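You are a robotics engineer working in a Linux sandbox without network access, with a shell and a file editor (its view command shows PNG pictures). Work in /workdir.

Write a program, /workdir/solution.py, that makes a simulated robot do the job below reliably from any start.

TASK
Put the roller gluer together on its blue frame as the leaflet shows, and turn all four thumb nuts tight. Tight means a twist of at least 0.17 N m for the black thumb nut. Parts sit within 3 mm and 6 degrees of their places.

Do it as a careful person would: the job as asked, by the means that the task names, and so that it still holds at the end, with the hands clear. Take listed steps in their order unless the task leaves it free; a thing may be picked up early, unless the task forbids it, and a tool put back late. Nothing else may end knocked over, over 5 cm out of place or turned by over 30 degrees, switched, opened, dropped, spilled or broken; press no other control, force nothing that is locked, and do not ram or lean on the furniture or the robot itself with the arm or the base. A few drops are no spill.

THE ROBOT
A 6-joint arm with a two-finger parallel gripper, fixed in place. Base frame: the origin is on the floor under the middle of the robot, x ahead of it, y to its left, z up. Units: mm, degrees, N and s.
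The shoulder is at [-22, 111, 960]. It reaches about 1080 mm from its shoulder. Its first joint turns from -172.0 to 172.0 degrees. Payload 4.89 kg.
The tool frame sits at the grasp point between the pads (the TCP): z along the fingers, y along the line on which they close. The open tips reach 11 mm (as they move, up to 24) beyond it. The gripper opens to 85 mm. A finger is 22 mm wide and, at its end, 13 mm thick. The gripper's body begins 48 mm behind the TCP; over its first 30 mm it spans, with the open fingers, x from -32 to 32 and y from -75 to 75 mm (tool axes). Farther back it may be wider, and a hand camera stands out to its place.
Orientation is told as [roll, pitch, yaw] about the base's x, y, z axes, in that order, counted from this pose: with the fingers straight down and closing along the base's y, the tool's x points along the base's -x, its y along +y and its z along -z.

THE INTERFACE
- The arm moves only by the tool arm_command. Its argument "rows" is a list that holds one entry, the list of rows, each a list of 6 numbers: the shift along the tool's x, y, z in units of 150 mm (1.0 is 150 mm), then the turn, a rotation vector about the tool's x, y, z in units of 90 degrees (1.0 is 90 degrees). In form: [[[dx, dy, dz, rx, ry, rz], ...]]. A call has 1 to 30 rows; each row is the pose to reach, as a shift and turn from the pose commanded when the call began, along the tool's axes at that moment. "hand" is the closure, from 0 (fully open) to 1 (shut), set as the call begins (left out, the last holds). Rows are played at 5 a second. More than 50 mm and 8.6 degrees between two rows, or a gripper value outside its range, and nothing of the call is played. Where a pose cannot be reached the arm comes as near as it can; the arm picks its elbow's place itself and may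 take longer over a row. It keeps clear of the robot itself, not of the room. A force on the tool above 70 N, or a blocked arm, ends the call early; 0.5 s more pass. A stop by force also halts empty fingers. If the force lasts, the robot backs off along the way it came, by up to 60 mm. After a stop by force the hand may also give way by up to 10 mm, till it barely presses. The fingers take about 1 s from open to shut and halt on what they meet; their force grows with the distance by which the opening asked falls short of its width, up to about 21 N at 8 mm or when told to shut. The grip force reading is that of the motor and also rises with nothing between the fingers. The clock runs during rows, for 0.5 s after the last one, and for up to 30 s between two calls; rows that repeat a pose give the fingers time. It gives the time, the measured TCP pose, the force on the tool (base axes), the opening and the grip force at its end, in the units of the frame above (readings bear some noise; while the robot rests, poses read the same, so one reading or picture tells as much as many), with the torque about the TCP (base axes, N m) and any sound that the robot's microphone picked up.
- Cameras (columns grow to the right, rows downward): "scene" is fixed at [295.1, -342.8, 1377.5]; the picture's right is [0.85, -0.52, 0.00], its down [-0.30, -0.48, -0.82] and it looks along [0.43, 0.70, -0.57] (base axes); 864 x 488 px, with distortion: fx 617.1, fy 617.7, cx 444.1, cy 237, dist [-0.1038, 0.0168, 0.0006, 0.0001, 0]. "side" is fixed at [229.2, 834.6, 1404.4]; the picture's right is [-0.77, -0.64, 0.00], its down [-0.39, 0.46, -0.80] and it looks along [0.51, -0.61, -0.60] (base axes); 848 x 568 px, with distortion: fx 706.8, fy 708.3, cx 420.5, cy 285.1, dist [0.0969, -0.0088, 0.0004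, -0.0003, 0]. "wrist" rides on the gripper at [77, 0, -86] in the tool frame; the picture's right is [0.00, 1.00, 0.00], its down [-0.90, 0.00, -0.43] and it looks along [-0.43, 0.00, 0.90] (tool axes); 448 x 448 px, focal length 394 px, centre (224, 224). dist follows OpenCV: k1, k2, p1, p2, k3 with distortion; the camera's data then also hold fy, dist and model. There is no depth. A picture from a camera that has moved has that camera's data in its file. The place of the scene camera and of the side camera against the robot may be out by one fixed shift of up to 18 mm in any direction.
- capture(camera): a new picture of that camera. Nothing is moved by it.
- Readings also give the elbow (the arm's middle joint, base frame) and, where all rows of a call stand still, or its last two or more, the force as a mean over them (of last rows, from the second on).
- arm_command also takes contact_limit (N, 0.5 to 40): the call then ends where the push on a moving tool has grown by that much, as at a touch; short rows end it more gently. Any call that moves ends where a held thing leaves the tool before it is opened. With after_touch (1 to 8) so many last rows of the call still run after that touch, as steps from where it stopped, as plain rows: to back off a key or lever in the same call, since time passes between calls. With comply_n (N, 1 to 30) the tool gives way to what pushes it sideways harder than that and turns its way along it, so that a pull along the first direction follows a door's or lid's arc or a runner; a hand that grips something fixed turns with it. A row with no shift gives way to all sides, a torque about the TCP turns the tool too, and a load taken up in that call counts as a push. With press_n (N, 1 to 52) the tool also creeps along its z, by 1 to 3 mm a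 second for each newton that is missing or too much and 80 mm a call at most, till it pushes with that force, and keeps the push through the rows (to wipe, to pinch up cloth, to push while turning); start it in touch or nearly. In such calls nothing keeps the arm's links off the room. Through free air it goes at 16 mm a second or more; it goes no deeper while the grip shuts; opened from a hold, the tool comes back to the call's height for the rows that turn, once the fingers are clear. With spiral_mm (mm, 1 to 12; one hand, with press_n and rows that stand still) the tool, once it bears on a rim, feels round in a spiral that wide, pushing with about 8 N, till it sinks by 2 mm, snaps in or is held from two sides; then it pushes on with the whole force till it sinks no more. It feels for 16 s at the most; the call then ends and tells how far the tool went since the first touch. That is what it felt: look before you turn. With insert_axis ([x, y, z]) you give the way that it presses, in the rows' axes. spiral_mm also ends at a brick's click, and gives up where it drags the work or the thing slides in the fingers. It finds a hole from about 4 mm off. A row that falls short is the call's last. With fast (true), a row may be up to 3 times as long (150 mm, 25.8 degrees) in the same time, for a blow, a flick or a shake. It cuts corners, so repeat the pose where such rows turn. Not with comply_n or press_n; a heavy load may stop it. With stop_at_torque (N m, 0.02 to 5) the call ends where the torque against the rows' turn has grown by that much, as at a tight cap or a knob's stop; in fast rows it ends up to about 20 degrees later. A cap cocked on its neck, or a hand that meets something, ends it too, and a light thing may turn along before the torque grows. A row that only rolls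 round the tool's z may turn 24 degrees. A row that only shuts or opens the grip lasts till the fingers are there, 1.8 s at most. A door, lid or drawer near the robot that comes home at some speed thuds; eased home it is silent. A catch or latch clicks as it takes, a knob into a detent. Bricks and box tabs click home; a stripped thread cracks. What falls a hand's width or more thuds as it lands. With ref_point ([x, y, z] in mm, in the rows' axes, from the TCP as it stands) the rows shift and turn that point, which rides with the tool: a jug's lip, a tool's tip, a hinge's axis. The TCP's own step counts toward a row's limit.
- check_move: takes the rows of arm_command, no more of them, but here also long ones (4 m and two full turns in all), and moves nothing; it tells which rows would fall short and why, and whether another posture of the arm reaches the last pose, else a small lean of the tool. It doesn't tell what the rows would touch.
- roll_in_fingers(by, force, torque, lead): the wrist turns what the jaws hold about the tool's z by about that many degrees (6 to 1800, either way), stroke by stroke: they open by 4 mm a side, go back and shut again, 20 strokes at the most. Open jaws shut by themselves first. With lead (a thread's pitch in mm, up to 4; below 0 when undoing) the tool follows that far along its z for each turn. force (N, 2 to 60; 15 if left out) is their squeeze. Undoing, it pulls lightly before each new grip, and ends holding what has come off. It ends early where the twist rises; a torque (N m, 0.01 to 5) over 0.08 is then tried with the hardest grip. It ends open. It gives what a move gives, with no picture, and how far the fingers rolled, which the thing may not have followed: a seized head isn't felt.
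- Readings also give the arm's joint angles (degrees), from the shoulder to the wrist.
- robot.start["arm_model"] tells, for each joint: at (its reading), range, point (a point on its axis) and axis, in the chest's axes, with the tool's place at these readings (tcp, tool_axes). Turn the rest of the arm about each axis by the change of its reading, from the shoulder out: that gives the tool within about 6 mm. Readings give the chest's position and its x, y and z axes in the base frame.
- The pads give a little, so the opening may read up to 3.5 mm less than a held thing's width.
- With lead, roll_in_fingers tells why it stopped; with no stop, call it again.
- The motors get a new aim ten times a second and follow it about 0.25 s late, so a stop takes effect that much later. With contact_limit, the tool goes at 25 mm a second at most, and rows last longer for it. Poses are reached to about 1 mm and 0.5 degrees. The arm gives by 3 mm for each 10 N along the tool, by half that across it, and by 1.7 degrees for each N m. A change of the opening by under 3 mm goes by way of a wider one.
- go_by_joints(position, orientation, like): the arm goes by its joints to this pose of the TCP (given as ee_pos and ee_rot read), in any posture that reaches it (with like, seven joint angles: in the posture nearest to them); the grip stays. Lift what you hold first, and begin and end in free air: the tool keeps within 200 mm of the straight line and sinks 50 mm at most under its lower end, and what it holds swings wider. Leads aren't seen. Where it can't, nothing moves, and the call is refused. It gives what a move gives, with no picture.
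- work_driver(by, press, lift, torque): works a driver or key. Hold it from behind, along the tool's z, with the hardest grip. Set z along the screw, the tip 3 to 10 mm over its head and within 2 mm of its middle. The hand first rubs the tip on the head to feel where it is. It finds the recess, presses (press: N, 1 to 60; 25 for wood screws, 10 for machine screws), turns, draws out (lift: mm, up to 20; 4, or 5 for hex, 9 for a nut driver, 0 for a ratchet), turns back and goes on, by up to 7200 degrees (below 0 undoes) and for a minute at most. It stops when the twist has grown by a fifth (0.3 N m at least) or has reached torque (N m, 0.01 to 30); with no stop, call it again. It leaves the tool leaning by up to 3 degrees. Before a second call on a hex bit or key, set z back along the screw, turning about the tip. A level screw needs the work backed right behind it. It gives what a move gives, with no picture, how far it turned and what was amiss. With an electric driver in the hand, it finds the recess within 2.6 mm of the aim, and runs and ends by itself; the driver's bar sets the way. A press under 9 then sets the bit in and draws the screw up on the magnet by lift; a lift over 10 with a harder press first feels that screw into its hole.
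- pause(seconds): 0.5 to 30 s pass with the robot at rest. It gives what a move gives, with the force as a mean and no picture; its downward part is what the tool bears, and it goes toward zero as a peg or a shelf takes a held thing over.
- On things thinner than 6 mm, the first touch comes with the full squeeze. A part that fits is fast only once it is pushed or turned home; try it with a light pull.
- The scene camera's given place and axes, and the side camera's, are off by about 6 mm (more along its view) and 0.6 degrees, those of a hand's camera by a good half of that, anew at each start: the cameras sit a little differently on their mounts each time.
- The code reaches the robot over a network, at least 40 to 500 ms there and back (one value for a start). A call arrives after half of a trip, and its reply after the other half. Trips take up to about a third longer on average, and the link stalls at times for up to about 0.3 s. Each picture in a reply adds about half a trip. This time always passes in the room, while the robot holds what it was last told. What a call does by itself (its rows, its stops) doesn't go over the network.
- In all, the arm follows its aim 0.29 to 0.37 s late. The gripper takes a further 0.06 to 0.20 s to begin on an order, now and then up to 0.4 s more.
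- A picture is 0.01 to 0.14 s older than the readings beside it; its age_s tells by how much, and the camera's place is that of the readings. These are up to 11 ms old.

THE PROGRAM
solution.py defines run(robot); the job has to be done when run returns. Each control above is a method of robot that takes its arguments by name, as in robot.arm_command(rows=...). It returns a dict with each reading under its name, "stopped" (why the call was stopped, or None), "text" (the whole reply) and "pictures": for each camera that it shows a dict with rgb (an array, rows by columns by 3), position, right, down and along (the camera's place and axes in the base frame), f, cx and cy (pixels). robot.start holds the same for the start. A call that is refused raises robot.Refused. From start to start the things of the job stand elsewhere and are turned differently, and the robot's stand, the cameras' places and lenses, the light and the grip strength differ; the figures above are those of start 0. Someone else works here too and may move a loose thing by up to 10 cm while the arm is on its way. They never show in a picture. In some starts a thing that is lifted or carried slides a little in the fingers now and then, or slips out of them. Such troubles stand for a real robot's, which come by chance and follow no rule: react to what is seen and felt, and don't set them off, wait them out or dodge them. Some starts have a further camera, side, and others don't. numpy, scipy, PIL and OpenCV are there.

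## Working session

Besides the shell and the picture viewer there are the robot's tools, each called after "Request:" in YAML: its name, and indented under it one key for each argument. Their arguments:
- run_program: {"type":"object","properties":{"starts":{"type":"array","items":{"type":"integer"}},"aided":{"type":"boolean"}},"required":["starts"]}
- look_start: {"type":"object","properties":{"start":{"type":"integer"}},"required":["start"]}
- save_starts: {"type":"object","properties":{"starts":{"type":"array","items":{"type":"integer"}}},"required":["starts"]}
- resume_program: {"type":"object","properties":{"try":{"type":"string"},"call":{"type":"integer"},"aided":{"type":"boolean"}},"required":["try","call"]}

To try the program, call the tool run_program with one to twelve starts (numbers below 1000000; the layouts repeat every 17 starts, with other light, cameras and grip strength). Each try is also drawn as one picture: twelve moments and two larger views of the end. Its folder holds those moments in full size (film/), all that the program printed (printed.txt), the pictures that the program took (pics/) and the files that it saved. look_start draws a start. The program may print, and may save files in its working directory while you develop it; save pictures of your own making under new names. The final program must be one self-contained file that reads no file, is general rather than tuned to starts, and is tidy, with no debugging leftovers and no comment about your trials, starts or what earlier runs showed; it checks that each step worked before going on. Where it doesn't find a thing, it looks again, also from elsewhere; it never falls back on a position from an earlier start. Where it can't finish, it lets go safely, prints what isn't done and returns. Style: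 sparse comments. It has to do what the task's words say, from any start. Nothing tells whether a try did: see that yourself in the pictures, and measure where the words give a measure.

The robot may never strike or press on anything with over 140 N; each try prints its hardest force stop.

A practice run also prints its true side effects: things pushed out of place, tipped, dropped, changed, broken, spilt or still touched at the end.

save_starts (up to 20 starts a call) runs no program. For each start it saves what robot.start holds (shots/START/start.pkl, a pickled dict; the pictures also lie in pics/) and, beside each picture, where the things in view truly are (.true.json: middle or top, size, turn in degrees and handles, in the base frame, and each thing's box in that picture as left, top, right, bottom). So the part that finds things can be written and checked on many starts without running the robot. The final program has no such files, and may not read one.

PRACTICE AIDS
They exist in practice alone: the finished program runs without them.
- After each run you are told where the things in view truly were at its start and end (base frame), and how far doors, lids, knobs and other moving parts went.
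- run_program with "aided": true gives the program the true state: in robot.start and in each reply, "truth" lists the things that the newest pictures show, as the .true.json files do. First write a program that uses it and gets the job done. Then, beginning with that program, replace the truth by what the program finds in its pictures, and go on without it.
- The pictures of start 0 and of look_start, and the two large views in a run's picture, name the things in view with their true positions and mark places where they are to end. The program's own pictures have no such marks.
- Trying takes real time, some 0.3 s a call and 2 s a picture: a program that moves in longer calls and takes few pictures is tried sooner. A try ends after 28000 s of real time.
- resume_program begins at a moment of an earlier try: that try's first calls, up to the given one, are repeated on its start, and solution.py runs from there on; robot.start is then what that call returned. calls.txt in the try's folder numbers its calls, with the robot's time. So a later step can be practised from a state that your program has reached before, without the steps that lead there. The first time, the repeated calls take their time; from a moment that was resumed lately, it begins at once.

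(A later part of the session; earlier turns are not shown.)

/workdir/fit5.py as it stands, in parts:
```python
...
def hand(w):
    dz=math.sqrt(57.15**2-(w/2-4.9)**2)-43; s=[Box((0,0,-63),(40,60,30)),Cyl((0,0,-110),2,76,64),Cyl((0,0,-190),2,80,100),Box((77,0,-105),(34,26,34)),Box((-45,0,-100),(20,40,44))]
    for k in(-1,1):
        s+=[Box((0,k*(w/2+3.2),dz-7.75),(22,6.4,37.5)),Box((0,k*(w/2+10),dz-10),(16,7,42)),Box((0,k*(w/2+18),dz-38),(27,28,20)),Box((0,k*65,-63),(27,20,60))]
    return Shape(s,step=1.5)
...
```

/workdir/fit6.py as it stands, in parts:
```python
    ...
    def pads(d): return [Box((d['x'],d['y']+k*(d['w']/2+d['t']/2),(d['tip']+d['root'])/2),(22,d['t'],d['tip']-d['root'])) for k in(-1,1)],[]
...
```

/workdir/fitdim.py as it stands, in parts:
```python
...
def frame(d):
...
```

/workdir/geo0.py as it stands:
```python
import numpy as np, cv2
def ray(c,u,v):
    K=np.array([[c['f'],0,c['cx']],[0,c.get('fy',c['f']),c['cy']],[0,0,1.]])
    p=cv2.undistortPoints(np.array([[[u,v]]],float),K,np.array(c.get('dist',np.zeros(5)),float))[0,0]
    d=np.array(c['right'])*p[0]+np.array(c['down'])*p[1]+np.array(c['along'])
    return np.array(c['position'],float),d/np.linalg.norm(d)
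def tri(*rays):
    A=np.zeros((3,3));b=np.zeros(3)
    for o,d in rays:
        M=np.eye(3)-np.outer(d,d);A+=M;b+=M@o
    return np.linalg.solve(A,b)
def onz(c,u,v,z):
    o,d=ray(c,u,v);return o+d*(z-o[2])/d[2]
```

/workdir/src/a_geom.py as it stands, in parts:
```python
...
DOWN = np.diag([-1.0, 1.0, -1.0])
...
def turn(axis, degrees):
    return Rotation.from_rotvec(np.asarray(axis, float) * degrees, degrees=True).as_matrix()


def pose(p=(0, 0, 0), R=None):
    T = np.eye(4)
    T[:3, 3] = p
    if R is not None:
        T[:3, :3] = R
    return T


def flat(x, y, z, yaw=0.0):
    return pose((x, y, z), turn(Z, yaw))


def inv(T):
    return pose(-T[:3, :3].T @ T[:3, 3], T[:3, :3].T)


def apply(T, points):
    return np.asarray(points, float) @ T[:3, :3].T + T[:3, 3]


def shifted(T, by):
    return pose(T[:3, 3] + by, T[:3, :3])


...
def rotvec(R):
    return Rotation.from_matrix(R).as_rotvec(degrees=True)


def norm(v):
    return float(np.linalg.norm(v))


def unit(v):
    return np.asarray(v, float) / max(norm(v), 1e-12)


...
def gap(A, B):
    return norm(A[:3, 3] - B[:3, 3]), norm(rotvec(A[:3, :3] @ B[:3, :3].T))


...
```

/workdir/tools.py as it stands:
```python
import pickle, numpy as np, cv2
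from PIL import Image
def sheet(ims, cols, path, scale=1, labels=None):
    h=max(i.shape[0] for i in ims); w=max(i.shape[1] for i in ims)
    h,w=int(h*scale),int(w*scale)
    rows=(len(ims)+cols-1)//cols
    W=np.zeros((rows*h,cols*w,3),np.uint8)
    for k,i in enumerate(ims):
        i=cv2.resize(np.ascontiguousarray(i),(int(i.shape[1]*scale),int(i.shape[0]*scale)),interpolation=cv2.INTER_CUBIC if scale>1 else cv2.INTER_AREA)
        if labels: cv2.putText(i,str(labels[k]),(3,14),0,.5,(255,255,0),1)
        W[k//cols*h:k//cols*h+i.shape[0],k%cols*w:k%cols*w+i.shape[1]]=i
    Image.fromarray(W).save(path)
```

View /workdir/pics/a.png

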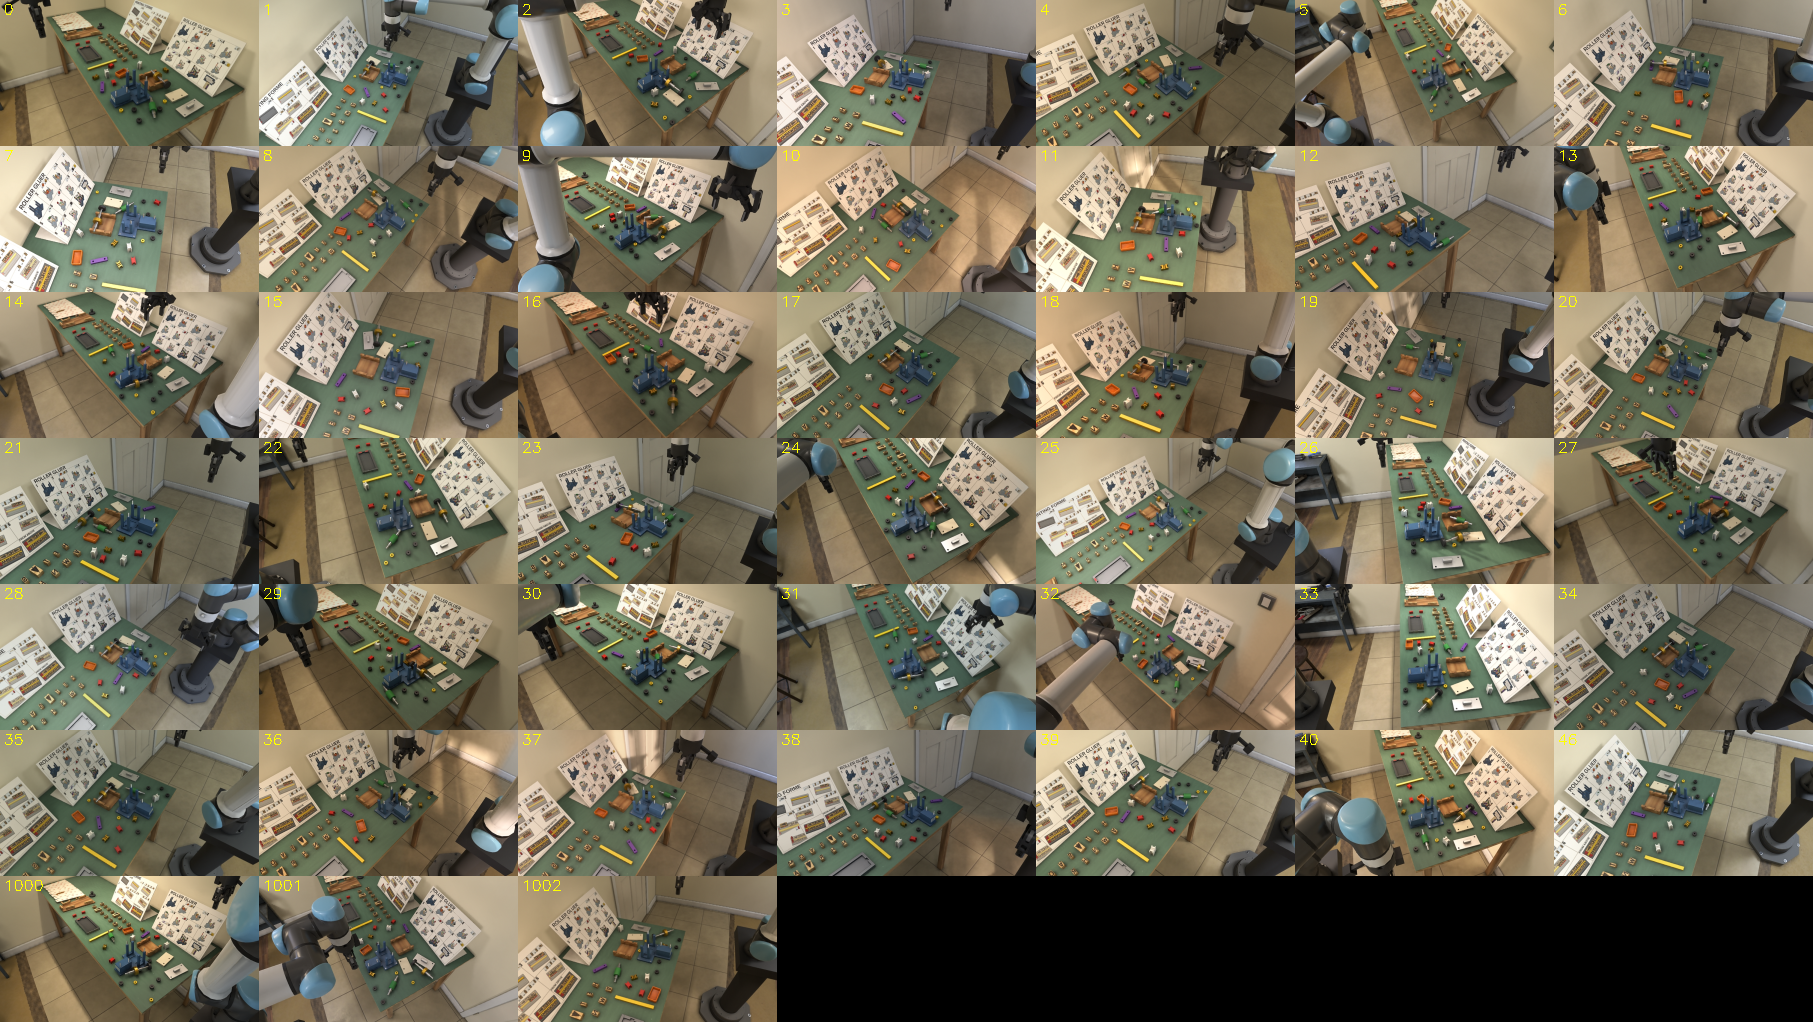

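```bash
cd /workdir
cat > solution.py <<'E'
import sys; sys.path.insert(0,'/workdir/src')
import numpy as np, pickle
E
cat src/a_geom.py > solution.py; cat >> solution.py <<'E'
import pickle
def run(robot):
    def meas(r): return pose(r['ee_pos'], Rotation.from_euler('xyz', r['ee_rot'], degrees=True).as_matrix() @ DOWN)
    S = dict(aim=meas(robot.start))
    def go(T, step=45, hold=1, tag='', **kw):
        A = S['aim']; D = inv(A) @ T; d, w = D[:3, 3], rotvec(D[:3, :3])
        n = int(max(norm(d) / step, norm(w) / 8) + .999) or 1
        rows = [[float(x) for x in np.r_[d * k / n / 150, w * k / n / 90]] for k in list(range(1, n + 1)) + [n] * hold]
        r = robot.arm_command(rows=[rows], **kw); S['aim'] = T; M = meas(r)
        print(tag, np.round(M[:3, 3] - T[:3, 3], 1), np.round(rotvec(M[:3, :3] @ T[:3, :3].T), 1), r['contact_force'], r['clock'], r['stopped'] or '', r['grip_width'], r['grasp_force'])
        return r
    H = lambda x, y, z, yaw=0: pose((x, y, z), turn(Z, yaw) @ DOWN)
    go(H(600, 250, 1000), tag='far')
    for i in range(3): go(H(600, 250, 1000), tag='hold')
    for d in (.3, .6, .9, 1.2, .6, 0): go(H(600 + d, 250, 1000), hold=0, tag='small')
    for z in (970, 940, 910): go(H(600, 250, z), step=3, tag='down')
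    go(H(600, 250, 1000), hold=3, tag='up')
    go(H(750, 400, 1000, 70), hold=3, tag='far')
    go(H(750, 400, 1000, 70), tag='hold')
    go(H(750, 400, 980, 70), step=2, hold=0, tag='down', contact_limit=3)
    go(H(750, 400, 980, 70), tag='hold')
    go(H(760, 420, 800, 70), hold=3, tag='low', hand=.78)
    for i in range(2):
        r = go(H(760, 420, 750, 70), step=2, tag='touch', contact_limit=3); print(r['text'])
        M = meas(r); S['aim'] = M
        go(M, tag='hold'); go(M, tag='hold')
        go(shifted(M, (0, 0, 20)), hold=2, tag='lift')
    go(H(760, 420, 900, 70), hold=3, tag='up')
    print(robot.check_move(rows=[[[0, 0, 0, 0, 0, 0], [-3, 0, 0, 0, 0, 0]]]))
E
```

```text
(no output)
```

Request:
run_program:
  starts: [0]
  aided: true

```text
start 0: the program ran to its end; ended at 51 s after 29 calls; force stops 0; side effects: none; picture: runs/009_start0/film.png
truly, at the start (base frame, mm): brass lower bearing middle [927.0, 330.0, 750.0], turned 179.0 degrees; brass lower bearing middle [548.0, 474.0, 750.0], turned 107.0 degrees; white middle bearing middle [610.0, 461.0, 760.0], turned 171.0 degrees; white middle bearing middle [816.0, 442.0, 760.0], turned 128.0 degrees; red top bearing middle [611.0, 379.0, 750.0], turned -11.0 degrees; red top bearing middle [671.0, 533.0, 750.0], turned 111.0 degrees; orange glue pan middle [691.0, 431.0, 752.0], turned -78.0 degrees; brass glue roller middle [825.0, 266.0, 776.0], turned -93.0 degrees; green press roller middle [678.0, 121.0, 756.0], turned 62.0 degrees; silver bridge plate middle [830.0, 38.0, 753.0], turned 1.0 degrees; yellow rubber buffer middle [552.0, 187.0, 745.0], turned -122.0 degrees; yellow rubber buffer middle [757.0, 130.0, 745.0], turned 97.0 degrees; cream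 feed plate middle [836.0, 135.0, 745.0], turned -92.0 degrees; purple guide bar middle [546.0, 380.0, 747.0], turned 156.0 degrees; black thumb nut middle [704.0, 102.0, 748.0], turned 46.0 degrees; black thumb nut middle [708.0, 374.0, 748.0], turned 97.0 degrees
truly, at the end (base frame, mm): brass lower bearing middle [927.0, 330.0, 750.0], turned 179.0 degrees; brass lower bearing middle [548.0, 474.0, 750.0], turned 107.0 degrees; white middle bearing middle [610.0, 461.0, 760.0], turned 171.0 degrees; white middle bearing middle [816.0, 442.0, 760.0], turned 128.0 degrees; red top bearing middle [611.0, 379.0, 750.0], turned -11.0 degrees; red top bearing middle [671.0, 533.0, 750.0], turned 111.0 degrees; orange glue pan middle [691.0, 431.0, 752.0], turned -78.0 degrees; brass glue roller middle [825.0, 266.0, 776.0], turned -93.0 degrees; green press roller middle [678.0, 121.0, 756.0], turned 62.0 degrees; silver bridge plate middle [830.0, 38.0, 753.0], turned 1.0 degrees; yellow rubber buffer middle [552.0, 187.0, 745.0], turned -122.0 degrees; yellow rubber buffer middle [757.0, 130.0, 745.0], turned 97.0 degrees; cream feed plate middle [836.0, 135.0, 745.0], turned -92.0 degrees; purple guide bar middle [546.0, 380.0, 747.0], turned 156.0 degrees; black thumb nut middle [704.0, 102.0, 748.0], turned 46.0 degrees; black thumb nut middle [708.0, 374.0, 748.0], turned 97.0 degrees
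 end (1 is at the shoulder); short by 337.0 mm and 0.0 degrees; no clear posture reaches the last pose from here)', 'truth': [{'name': 'brass lower bearing', 'centre': [927.0, 330.0, 750.0], 'size': [19.0, 34.0, 21.0], 'yaw': 179.0, 'tilt': 0, 'foot_top_z': [740.0, 761.0]}, {'name': 'brass lower bearing', 'centre': [548.0, 474.0, 750.0], 'size': [19.0, 34.0, 21.0], 'yaw': 107.0, 'tilt': 0, 'foot_top_z': [740.0, 761.0]}, {'name': 'white middle bearing', 'centre': [610.0, 461.0, 760.0], 'size': [19.0, 34.0, 41.0], 'yaw': 171.0, 'tilt': 0, 'foot_top_z': [740.0, 781.0]}, {'name': 'white middle bearing', 'centre': [816.0, 442.0, 760.0], 'size': [19.0, 34.0, 41.0], 'yaw': 128.0, 'tilt': 0, 'foot_top_z': [740.0, 781.0]}, {'name': 'red top bearing', 'centre': [611.0, 379.0, 750.0], 'size': [19.0, 34.0, 21.0], 'yaw': -11.0, 'tilt': 0, 'foot_top_z': [740.0, 761.0]}, {'name': 'red top bearing', 'centre': [671.0, 533.0, 750.0], 'size': [19.0, 34.0, 21.0], 'yaw': 111.0, 'tilt': 0, 'foot_top_z': [740.0, 761.0]}, {'name': 'orange glue pan', 'centre': [691.0, 431.0, 752.0], 'size': [44.0, 70.0, 24.0], 'yaw': -78.0, 'tilt': 0, 'foot_top_z': [740.0, 764.0]}, {'name': 'brass glue roller', 'centre': [825.0, 266.0, 776.0], 'size': [153.0, 47.0, 47.0], 'yaw': -93.0, 'tilt': 0, 'foot_top_z': [752.0, 800.0]}, {'name': 'green press roller', 'centre': [678.0, 121.0, 756.0], 'size': [126.0, 32.0, 32.0], 'yaw': 62.0, 'tilt': 0, 'foot_top_z': [740.0, 772.0]}, {'name': 'silver bridge plate', 'centre': [830.0, 38.0, 753.0], 'size': [128.0, 58.0, 26.0], 'yaw': 1.0, 'tilt': 0, 'foot_top_z': [740.0, 766.0]}, {'name': 'yellow rubber buffer', 'centre': [552.0, 187.0, 745.0], 'size': [18.0, 18.0, 10.0], 'yaw': -122.0, 'tilt': 0, 'foot_top_z': [740.0, 750.0]}, {'name': 'yellow rubber buffer', 'centre': [757.0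, 130.0, 745.0], 'size': [18.0, 18.0, 10.0], 'yaw': 97.0, 'tilt': 0, 'foot_top_z': [740.0, 750.0]}, {'name': 'cream feed plate', 'centre': [836.0, 135.0, 745.0], 'size': [58.0, 102.0, 10.0], 'yaw': -92.0, 'tilt': 0, 'foot_top_z': [740.0, 750.0]}, {'name': 'purple guide bar', 'centre': [546.0, 380.0, 747.0], 'size': [18.0, 80.0, 14.0], 'yaw': 156.0, 'tilt': 0, 'foot_top_z': [740.0, 754.0]}, {'name': 'black thumb nut', 'centre': [704.0, 102.0, 748.0], 'size': [24.0, 23.0, 16.0], 'yaw': 46.0, 'tilt': 0, 'foot_top_z': [740.0, 756.0]}, {'name': 'black thumb nut', 'centre': [708.0, 374.0, 748.0], 'size': [24.0, 23.0, 16.0], 'yaw': 97.0, 'tilt': 0, 'foot_top_z': [740.0, 756.0]}], 'pictures': {}}
```

```bash
cd /workdir; grep -vE '^(chest|elbow|joint|grip|grasp)' runs/009_start0/printed.txt | cut -c1-260
```

```text
far [ 0.4 -0.9  0.8] [0. 0. 0.] [-1.0, -0.5, -1.4] 2.5  85.0 0.0
hold [ 0.3 -0.8  0.8] [0. 0. 0.] [0.3, 0.0, -0.5] 3.7  85.0 0.0
hold [ 0.3 -0.8  0.8] [0. 0. 0.] [0.3, 0.6, 0.0] 4.9  85.0 0.0
hold [ 0.3 -0.8  0.8] [0. 0. 0.] [0.9, -0.1, 0.1] 6.1  85.0 0.1
small [ 0.  -0.8  0.8] [0. 0. 0.] [-0.3, -0.2, 0.1] 7.0  85.0 0.2
small [-0.3 -0.8  0.8] [0. 0. 0.] [-0.7, -0.6, 0.0] 8.1  85.0 0.1
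small [-0.6 -0.8  0.8] [0. 0. 0.] [0.9, -0.1, 0.7] 9.0  85.0 0.0
small [-0.1  0.3 -0.3] [0. 0. 0.] [-0.7, -0.8, 0.6] 10.0  85.0 0.0
small [ 0.9 -1.2 -0.1] [0. 0. 0.] [-0.3, -0.3, -0.6] 11.0  85.0 0.1
small [ 0.3 -0.7 -0.2] [0. 0. 0.] [-0.4, -0.1, 0.4] 12.0  85.0 0.0
down [ 0.4 -0.8 -0.3] [0. 0. 0.] [0.3, -0.5, -0.3] 14.9  85.0 0.0
down [-0.2  0.3 -0.6] [0. 0. 0.] [-0.9, -0.2, 0.6] 17.9  85.0 0.0
down [ 0.9 -0.3  0.1] [0. 0. 0.] [0.1, 0.2, -0.4] 20.9  85.0 0.1
up [ 0.8 -2.7 -1.4] [0. 0. 0.] [-0.5, -0.6, -0.2] 22.7  85.0 0.0
far [ 0.1 -1.1 -1. ] [ 0.2  0.  -0.1] [-0.8, 0.6, -0.3] 25.9  85.0 0.0
hold [ 0.1 -1.1 -1. ] [ 0.2  0.  -0.1] [0.5, -0.3, 0.0] 27.1  85.0 0.1
down [ 0.2 -0.1  0.3] [ 0.2 -0.1 -0.1] [0.9, -0.3, 0.5] 29.8  85.0 0.0
hold [ 0.1 -0.1  0.4] [ 0.2 -0.1 -0.1] [0.3, 0.1, -0.3] 31.0  85.0 0.0
low [-1.7  1.1  1.3] [ 0.1 -0.  -0.1] [-0.1, -0.1, 0.0] 33.4  18.8 0.1
touch [-0.8 -0.4 14.1] [ 0.1 -0.  -0.1] [1.0, -0.3, 0.3] 38.2 stopped in row 20: the force on the tool changed by as much as was asked; the commanded pose now lies on the row's line, as far along as the tool got 18.8 0.1
clock: 38.2
ee_pos: [759.2, 419.6, 764.1]
ee_rot: [0.0, -0.1, 69.9]
contact_force: [1.0, -0.3, 0.3]
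ft_torque: [0.0, 0.01, 0.02]
stopped in row 20: the force on the tool changed by as much as was asked; the commanded pose now lies on the row's line, as far along as the tool got
hold [0.  0.  0.1] [0. 0. 0.] [-0.1, 0.1, 0.7] 39.4  18.8 0.2
hold [0.  0.  0.1] [0. 0. 0.] [0.0, 0.3, -0.1] 40.6  18.8 0.0
lift [-0.1  0.  -0.3] [0. 0. 0.] [0.4, -0.2, 0.2] 42.0  18.8 0.0
touch [ 0.3  0.2 14.4] [ 0.1 -0.  -0.1] [0.4, 0.2, 1.0] 45.1 stopped in row 12: the force on the tool changed by as much as was asked; the commanded pose now lies on the row's line, as far along as the tool got 18.8 0.2
clock: 45.1
ee_pos: [760.3, 420.2, 764.4]
ee_rot: [0.0, -0.1, 69.9]
contact_force: [0.4, 0.2, 1.0]
ft_torque: [0.01, 0.0, 0.0]
stopped in row 12: the force on the tool changed by as much as was asked; the commanded pose now lies on the row's line, as far along as the tool got
hold [0. 0. 0.] [0. 0. 0.] [0.3, 0.4, 0.0] 46.2  18.8 0.0
hold [0. 0. 0.] [0. 0. 0.] [-0.3, -0.6, 1.0] 47.4  18.8 0.0
lift [-0.3 -0.1 -0.2] [0. 0. 0.] [0.1, 0.1, -0.4] 48.8  18.8 0.1
up [1.3 0.  2. ] [ 0.1 -0.  -0.1] [-1.0, -1.1, -0.1] 50.8  18.8 0.0
{'stopped': None, 'text': 'would fall short: row 2 (row 2: joint 3 at its end (1 is at the shoulder); short by 337.0 mm and 0.0 degrees; no clear posture reaches the last pose from here)', 'would fall short': 'row 2 (row 2: joint 3 at its end (1 is at the shou
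```

```bash
cd /workdir; python3 - <<'E'
s=open('solution.py').read()
i=s.index("    go(H(600, 250, 1000), tag='far')")
s=s[:i].replace("        print(tag,","        E.append(np.r_[M[:3, 3] - T[:3, 3], rotvec(M[:3, :3] @ T[:3, :3].T)])\n        if tag: print(tag,").replace("    S = dict(","    E = []\n    S = dict(")
s+='''    go(H(760, 420, 900), hold=3)
    def stat(name):
        e = np.array(E); print(name, 'mean', e.mean(0).round(2), 'sd', e.std(0).round(2), 'dsd', (np.diff(e[:, :3], axis=0).std(0) / 1.41).round(2)); print('    ', e[:8, :3].round(1).tolist()); E.clear()
    E.clear()
    for name, dz, step, kw in (('plain1.2', 1.2, 45, {}), ('plain3', 3, 45, {}), ('plain10', 10, 45, {}), ('plain10slow', 10, 1.5, {}), ('plain10tiny', 10, .5, {}), ('plain40', 40, 45, {}), ('plain40slow', 40, 4, {}),
            ('lim1.2', 1.2, 45, dict(contact_limit=4)), ('lim.5', .5, 45, dict(contact_limit=4)), ('lim10', 10, 1.5, dict(contact_limit=4)), ('comply10', 10, 1.5, dict(comply_n=3)), ('comply.5', .5, 1.5, dict(comply_n=3))):
        for k in range(12):
            go(H(760, 420, 900 - dz * (1 - k % 2)), step=step, **kw)
        stat(name)
    for k in range(12): go(H(760, 420, 900 - .4 * (k + 1)))
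    stat('creep')
    for k in range(12): go(H(760, 420, 900, .2 * (k + 1)))
    print(np.array(E)[:, 5].round(1)); stat('yawcreep')
    for k in range(12): go(H(760, 420, 900, 3 * (k % 2)))
    stat('yaw3')
    for k in range(8): go(H(760, 420, 900), hand=.5 + .2 * (k % 2), hold=3)
    stat('hand')
'''
open('solution.py','w').write(s)
E
```

```text
(no output)
```

Request:
run_program:
  starts: [0]
  aided: true

```text
start 0: the program ran to its end; ended at 343 s after 189 calls; force stops 0; side effects: none; picture: runs/010_start0/film.png
truly, at the start (base frame, mm): brass lower bearing middle [927.0, 330.0, 750.0], turned 179.0 degrees; brass lower bearing middle [548.0, 474.0, 750.0], turned 107.0 degrees; white middle bearing middle [610.0, 461.0, 760.0], turned 171.0 degrees; white middle bearing middle [816.0, 442.0, 760.0], turned 128.0 degrees; red top bearing middle [611.0, 379.0, 750.0], turned -11.0 degrees; red top bearing middle [671.0, 533.0, 750.0], turned 111.0 degrees; orange glue pan middle [691.0, 431.0, 752.0], turned -78.0 degrees; brass glue roller middle [825.0, 266.0, 776.0], turned -93.0 degrees; green press roller middle [678.0, 121.0, 756.0], turned 62.0 degrees; silver bridge plate middle [830.0, 38.0, 753.0], turned 1.0 degrees; yellow rubber buffer middle [552.0, 187.0, 745.0], turned -122.0 degrees; yellow rubber buffer middle [757.0, 130.0, 745.0], turned 97.0 degrees; cream feed plate middle [836.0, 135.0, 745.0], turned -92.0 degrees; purple guide bar middle [546.0, 380.0, 747.0], turned 156.0 degrees; black thumb nut middle [704.0, 102.0, 748.0], turned 46.0 degrees; black thumb nut middle [708.0, 374.0, 748.0], turned 97.0 degrees
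truly, at the end (base frame, mm): brass lower bearing middle [927.0, 330.0, 750.0], turned 179.0 degrees; brass lower bearing middle [548.0, 474.0, 750.0], turned 107.0 degrees; white middle bearing middle [610.0, 461.0, 760.0], turned 171.0 degrees; white middle bearing middle [816.0, 442.0, 760.0], turned 128.0 degrees; red top bearing middle [611.0, 379.0, 750.0], turned -11.0 degrees; red top bearing middle [671.0, 533.0, 750.0], turned 111.0 degrees; orange glue pan middle [691.0, 431.0, 752.0], turned -78.0 degrees; brass glue roller middle [825.0, 266.0, 776.0], turned -93.0 degrees; green press roller middle [678.0, 121.0, 756.0], turned 62.0 degrees; silver bridge plate middle [830.0, 38.0, 753.0], turned 1.0 degrees; yellow rubber buffer middle [552.0, 187.0, 745.0], turned -122.0 degrees; yellow rubber buffer middle [757.0, 130.0, 745.0], turned 97.0 degrees; cream feed plate middle [836.0, 135.0, 745.0], turned -92.0 degrees; purple guide bar middle [546.0, 380.0, 747.0], turned 156.0 degrees; black thumb nut middle [704.0, 102.0, 748.0], turned 46.0 degrees; black thumb nut middle [708.0, 374.0, 748.0], turned 97.0 degrees
 [0.5, 0.0, 0.0], [0.3, 0.1, 0.1], [-0.3, -0.7, -0.3], [0.2, 0.3, -0.5], [0.0, 0.3, -0.2]]
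lim1.2 mean [-0.13 -0.31 -0.55  0.    0.    0.  ] sd [0.21 0.2  0.54 0.   0.   0.  ] dsd [0.2  0.08 0.71]
     [[0.5, -0.9, -0.3], [-0.4, -0.5, -1.2], [-0.2, -0.4, -1.1], [-0.1, -0.3, 0.0], [0.0, -0.2, -0.7], [-0.2, -0.2, -0.9], [-0.2, -0.2, 0.2], [-0.2, -0.2, -1.0]]
lim.5 mean [ 0.04 -0.12 -0.13  0.    0.    0.  ] sd [0.24 0.35 0.41 0.   0.   0.  ] dsd [0.16 0.29 0.33]
     [[-0.2, -0.2, -0.5], [-0.2, -0.2, -1.0], [-0.2, -0.2, -0.5], [-0.1, -0.3, 0.0], [0.4, 0.7, -0.4], [0.6, 0.6, 0.1], [0.1, -0.3, 0.5], [0.1, -0.3, -0.1]]
lim10 mean [ 0.1  -0.37  0.06  0.    0.    0.  ] sd [0.23 0.17 0.42 0.   0.   0.  ] dsd [0.17 0.14 0.45]
     [[-0.2, -0.3, 0.1], [-0.3, -0.2, -0.4], [0.4, -0.5, 0.0], [0.4, -0.6, 0.4], [0.3, -0.4, 0.1], [0.2, -0.4, 0.1], [0.2, -0.3, 0.9], [0.3, -0.4, -0.3]]
comply10 mean [-0.32  0.18 -0.29  0.    0.    0.  ] sd [0.26 0.23 0.31 0.   0.   0.  ] dsd [0.14 0.19 0.37]
     [[-0.2, 0.2, -0.2], [-0.2, 0.1, -0.4], [-0.3, 0.3, -0.7], [-0.4, 0.2, 0.1], [-0.4, 0.3, -0.4], [-0.6, 0.4, -0.7], [-0.5, 0.3, 0.3], [-0.5, 0.3, 0.0]]
comply.5 mean [ 0.2  -0.2  -0.15  0.    0.    0.  ] sd [0.   0.   0.25 0.   0.   0.  ] dsd [0.   0.   0.35]
     [[0.2, -0.2, 0.1], [0.2, -0.2, -0.4], [0.2, -0.2, 0.1], [0.2, -0.2, -0.4], [0.2, -0.2, 0.1], [0.2, -0.2, -0.4], [0.2, -0.2, 0.1], [0.2, -0.2, -0.4]]
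creep mean [ 0.01 -0.17 -0.64  0.    0.    0.  ] sd [0.17 0.31 0.38 0.   0.   0.  ] dsd [0.16 0.31 0.34]
     [[0.2, -0.2, 0.0], [0.1, 0.1, -0.5], [0.1, 0.1, 0.0], [0.0, 0.1, -0.6], [-0.4, -0.7, -1.1], [0.0, -0.3, -1.0], [0.0, -0.3, -0.4], [-0.3, -0.9, -1.0]]
[-0.2  0.1 -0.1 -0.3  0.  -0.2  0.1 -0.1 -0.3  0.  -0.2  0.1]
yawcreep mean [-0.03 -0.03 -0.33  0.    0.   -0.09] sd [0.33 0.29 0.49 0.   0.   0.14] dsd [0.29 0.26 0.43]
     [[0.1, 0.0, -0.9], [0.1, 0.0, -0.9], [-0.1, 0.1, 0.2], [0.2, 0.0, -1.0], [0.2, 0.0, -0.9], [-0.4, -0.7, -0.1], [0.1, -0.1, 0.0], [0.1, -0.1, 0.1]]
yaw3 mean [-0.71  0.45 -0.24  0.   -0.02  0.01] sd [0.21 0.39 0.51 0.   0.04 0.1 ] dsd [0.17 0.31 0.61]
     [[-0.7, 0.5, 0.1], [-0.7, 0.6, 0.1], [-0.8, 0.5, -1.0], [-0.5, 0.7, 0.2], [-0.5, 0.7, 0.1], [-1.0, -0.3, 0.1], [-1.1, -0.2, -1.1], [-1.0, -0.1, 0.1]]
hand mean [-0.6   0.79  0.06  0.09 -0.1  -0.1 ] sd [0.   0.03 0.05 0.03 0.   0.  ] dsd [0.   0.04 0.02]
     [[-0.6, 0.8, 0.0], [-0.6, 0.7, 0.0], [-0.6, 0.8, 0.0], [-0.6, 0.8, 0.1], [-0.6, 0.8, 0.1], [-0.6, 0.8, 0.1], [-0.6, 0.8, 0.1], [-0.6, 0.8, 0.1]]
```

```bash
cd /workdir; head -14 runs/010_start0/printed.txt | cut -c1-200
```

```text
plain1.2 mean [-0.14 -0.89  0.05  0.    0.    0.  ] sd [0.64 0.53 0.29 0.   0.   0.  ] dsd [0.47 0.41 0.27]
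     [[-1.7, -2.1, 0.1], [-1.0, -1.0, -0.1], [-0.1, -1.8, -0.1], [0.5, -0.9, -0.2], [-0.5, -0.2, 0.3], [0.4, -0.6, 0.0], [-0.5, -0.3, 0.2], [0.4, -0.9, 0.1]]
plain3 mean [-0.31 -0.27  0.14  0.    0.    0.  ] sd [0.48 0.33 0.49 0.   0.   0.  ] dsd [0.44 0.31 0.36]
     [[0.5, -0.8, -1.2], [0.4, -0.7, 0.3], [-0.6, 0.0, 0.2], [0.3, -0.7, 0.4], [-0.7, -0.1, 0.4], [0.2, -0.7, 0.5], [-0.6, -0.1, 0.4], [-0.6, 0.0, 0.7]]
plain10 mean [-0.25 -0.62 -0.44  0.    0.    0.  ] sd [0.39 0.43 0.29 0.   0.   0.  ] dsd [0.36 0.38 0.26]
     [[-0.8, -0.1, -0.7], [-0.8, 0.1, -0.6], [0.0, -0.7, -0.5], [-0.2, -0.6, -0.3], [-0.5, -1.4, -0.1], [0.0, -0.7, -0.2], [-0.7, -0.1, -0.3], [0.3, -0.7, -1.0]]
plain10slow mean [-0.13 -0.22 -0.16  0.    0.    0.  ] sd [0.28 0.3  0.48 0.   0.   0.  ] dsd [0.36 0.26 0.61]
     [[-0.2, -0.4, -0.4], [0.6, -1.0, -0.8], [-0.6, -0.2, 0.4], [0.2, -0.4, 0.0], [-0.1, -0.2, -0.7], [0.0, -0.2, 0.9], [-0.2, -0.4, -0.5], [-0.3, 0.1, 0.0]]
plain10tiny mean [-0.04 -0.13 -0.08  0.    0.    0.  ] sd [0.45 0.38 0.5  0.   0.   0.  ] dsd [0.45 0.43 0.44]
     [[-0.5, -0.1, -0.4], [0.1, 0.1, 0.2], [0.9, -0.2, 0.5], [0.2, 0.4, 0.4], [0.1, 0.4, 0.4], [0.3, -0.6, -1.1], [-0.6, -0.1, -0.5], [-0.2, 0.0, 0.0]]
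plain40 mean [-0.41 -0.67  0.72  0.    0.    0.  ] sd [0.75 0.64 0.83 0.   0.   0.  ] dsd [0.79 0.49 0.79]
     [[-1.2, -1.1, -0.3], [0.5, -0.7, -0.5], [-1.2, 0.5, 1.6], [0.0, -0.1, 1.6], [-0.4, -0.2, 1.3], [-0.2, 0.0, 2.3], [-0.7, -1.2, -0.1], [-0.2, -0.9, 1.0]]
plain40slow mean [-0.12 -0.06 -0.27  0.    0.    0.  ] sd [0.43 0.49 0.26 0.   0.   0.  ] dsd [0.37 0.41 0.24]
     [[-0.6, -0.2, -0.7], [-0.2, 0.1, -0.4], [-0.1, 0.3, -0.2], [0.5, 0.0, 0.0], [0.3, 0.1, 0.1], [-0.3, -0.7, -0.3], [0.2, 0.3, -0.5], [0.0, 0.3, -0.2]]
```

```bash
cd /workdir
cat > src/c_arm.py <<'E'


# ---------------------------------------------------------------- the arm

UPPER_ARM, FOREARM, SIDE_OFFSET, WRIST_LINK, HAND_LENGTH = 425.0, 392.0, 134.0, 100.0, 242.0


class Arm:
    def __init__(self, robot):
        self.robot = robot
        start = robot.start
        self.shoulder = np.array(start["chest position"]) + np.array(start["arm_model"]["point"][0]) @ np.array(start["chest axes"])
        self.note(start)

    def note(self, reply):
        self.tool = pose(reply["ee_pos"], Rotation.from_euler("xyz", reply["ee_rot"], degrees=True).as_matrix() @ DOWN)
        self.width, self.squeeze = reply["grip_width"], reply["grasp_force"]
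        self.force = np.array(reply["contact_force"], float)
        self.stopped, self.text = reply.get("stopped"), reply["text"]

    def links(self, p, z):
        """For a TCP and tool axis: the arm plane's normal, the last link's direction, and the forearm's end."""
        wrist = p - HAND_LENGTH * z - self.shoulder
        bearing = math.atan2(wrist[1], wrist[0]) - math.asin(SIDE_OFFSET / max(norm(wrist[:2]), SIDE_OFFSET))
        side = np.array([-math.sin(bearing), math.cos(bearing), 0])
        out = unit(np.cross(z, side))
        return side, out, wrist - WRIST_LINK * out - SIDE_OFFSET * side

    def roll(self, T):
        out = self.links(T[:3, 3], T[:3, 2])[1]
        return math.degrees(math.atan2(T[:3, 0] @ np.cross(out, T[:3, 2]), -T[:3, 0] @ out))

    def rolled(self, p, z, roll):
        out = self.links(p, z)[1]
        x = turn(z, roll) @ -out
        return pose(p, np.column_stack([x, np.cross(z, x), z]))

    def spare_reach(self, T):
        return UPPER_ARM + FOREARM - norm(self.links(T[:3, 3], T[:3, 2])[2])

    def reaches(self, T, spare=10.0, roll=168.0):
        side, _, end = self.links(T[:3, 3], T[:3, 2])
        return (norm(end) < UPPER_ARM + FOREARM - spare and end @ np.cross(side, Z) > 170
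                and T[2, 2] < -0.3 and abs(self.roll(T)) < roll)

    def bones(self, T):
        """Centres of balls of 62 mm radius that cover the forearm and wrist."""
        side, out, end = self.links(T[:3, 3], T[:3, 2])
        length = min(norm(end), UPPER_ARM + FOREARM)
        ahead = (UPPER_ARM ** 2 - FOREARM ** 2 + length ** 2) / (2 * length)
        elbow = unit(end) * ahead + np.cross(unit(end), side) * math.sqrt(max(UPPER_ARM ** 2 - ahead ** 2, 0))
        knee = end + SIDE_OFFSET * side
        return self.shoulder + np.concatenate([np.linspace(elbow, end, 9), np.linspace(end, knee, 4)[1:],
                                               np.linspace(knee, knee + WRIST_LINK * out, 3)[1:]])

    def line(self, A, B, step, swing=7.0):
        """Poses from A to B on a straight line, rolling the way that the last joint allows."""
        r0, r1 = self.roll(A), self.roll(B)
        if gap(A, B)[1] < 3:
            r1 = r0 + (r1 - r0 + 180) % 360 - 180
        n = max(1, math.ceil(max(norm(B[:3, 3] - A[:3, 3]) / step, gap(A, B)[1] / swing, abs(r1 - r0) / swing)))
        while True:
            poses = [self.rolled(A[:3, 3] + (B - A)[:3, 3] * t, unit(A[:3, 2] + (B - A)[:3, 2] * t), r0 + (r1 - r0) * t)
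                     for t in np.arange(1, n + 1) / n]
            if all(gap(a, b)[1] < 8.2 for a, b in zip([A] + poses, poses)) or n > 150:
                return poses
            n += 1 + n // 5

    def play(self, poses, **options):
        """Runs through the poses; False if something ended that early."""
        origin = self.tool
        for i in range(0, len(poses), 30):
            steps = [inv(origin) @ T for T in poses[i:i + 30]]
            rows = [[float(v) for v in np.r_[D[:3, 3] / 150, rotvec(D[:3, :3]) / 90]] for D in steps]
            self.note(self.robot.arm_command(rows=[rows], **options))
            if self.stopped or "out of reach" in self.text:
                return False
            origin = poses[i + len(rows) - 1]
        return True

    def move(self, T, step=30.0, rest=1, **options):
        return self.play(self.line(self.tool, T, step) + [T] * rest, **options)

    def settle(self, T, within=0.3, tries=4):
        """Small guarded steps until the measured pose is T; False at a touch."""
        for _ in range(tries):
            off = T[:3, 3] - self.tool[:3, 3]
            if norm(off[:2]) < within and abs(off[2]) < 1.0 and gap(T, self.tool)[1] < 0.35:
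                break
            if not self.move(T, step=3.0, contact_limit=5):
                return False
        return True

    def grip(self, width):
        self.play([self.tool] * 5, hand=float(np.clip(1 - width / 85, 0, 1)))
E
cat src/a_geom.py src/c_arm.py > solution.py; cat >> solution.py <<'E'
import pickle, sys
sys.path.insert(0, '/workdir')
import geo0
MOUNT = pose((77, 0, -86), np.array([[0, 1, 0], [-.903, 0, -.43], [-.43, 0, .903]]).T)
def run(robot):
    arm = Arm(robot); shots = []
    p = robot.start['pictures']['scene']; im = cv2.GaussianBlur(p['rgb'], (0, 0), 1).astype('f4') + 4
    r, g, b = np.log(im).transpose(2, 0, 1)
    m = ((b - r > .25) & (b - g > .03) & (g - r > .1)).astype('uint8')
    n, L, st, ce = cv2.connectedComponentsWithStats(cv2.morphologyEx(m, cv2.MORPH_CLOSE, np.ones((5, 5))))
    c = []
    for k in range(1, n):
        P = geo0.onz(p, *ce[k], 775); a = st[k, 4] * (norm(P - p['position']) / p['f']) ** 2 / 100
        c.append((abs(a - 175) + 300 * (not 450 < P[0] < 800) + 300 * (abs(P[1]) > 450), P))
    P = min(c, key=lambda x: x[0])[1]
    feed = [t for t in robot.start['truth'] if t['name'].startswith('silver')][0]['centre']
    F = flat(P[0], P[1], 740, 180 if feed[0] < P[0] - 100 else -90) @ flat(0, 30, 0)
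    def view(name, target, dist, lean, roll, hand=0):
        for extra in range(0, 60, 4):
            e = unit((target - arm.shoulder) * [1, 1, 0])
            z = turn(np.cross(e, Z), lean + extra) @ -Z if roll == 0 else -Z
            T = arm.rolled(target + [0, 0, 200], z, roll)
            if roll: T[:3, :3] = T[:3, :3] @ turn(Y, -lean - extra)
            C = T @ MOUNT; T = shifted(T, target - C[:3, 2] * dist - C[:3, 3])
            if arm.reaches(T, 15): break
        else: return print('no', name)
        ok = arm.move(T, 45, rest=2, hand=hand)
        shots.append((name, robot.capture(camera='wrist')['pictures']['wrist'], arm.tool, arm.width))
        if not ok: print(name, arm.text)
    view('first', apply(F, (0, -30, 30)), 350, -15, 0)
    for k, (roll, lean, dist, hand) in enumerate(((1, 5, 250, .4), (95, 10, 270, .6), (160, -15, 300, .4), (-95, 10, 270, .6))):
        view(f'cal{k}', apply(F, (0, -25, 55)), dist, lean, roll, hand)
    for k, (x, y) in enumerate(((200, -30), (200, 170), (0, 190), (-210, 190), (-210, -30))):
        view(f'sur{k}', apply(F, (x, y, 0)), 370, -18, 0)
    pickle.dump(shots, open('shots.pkl', 'wb'))
E
```

```text
(no output)
```

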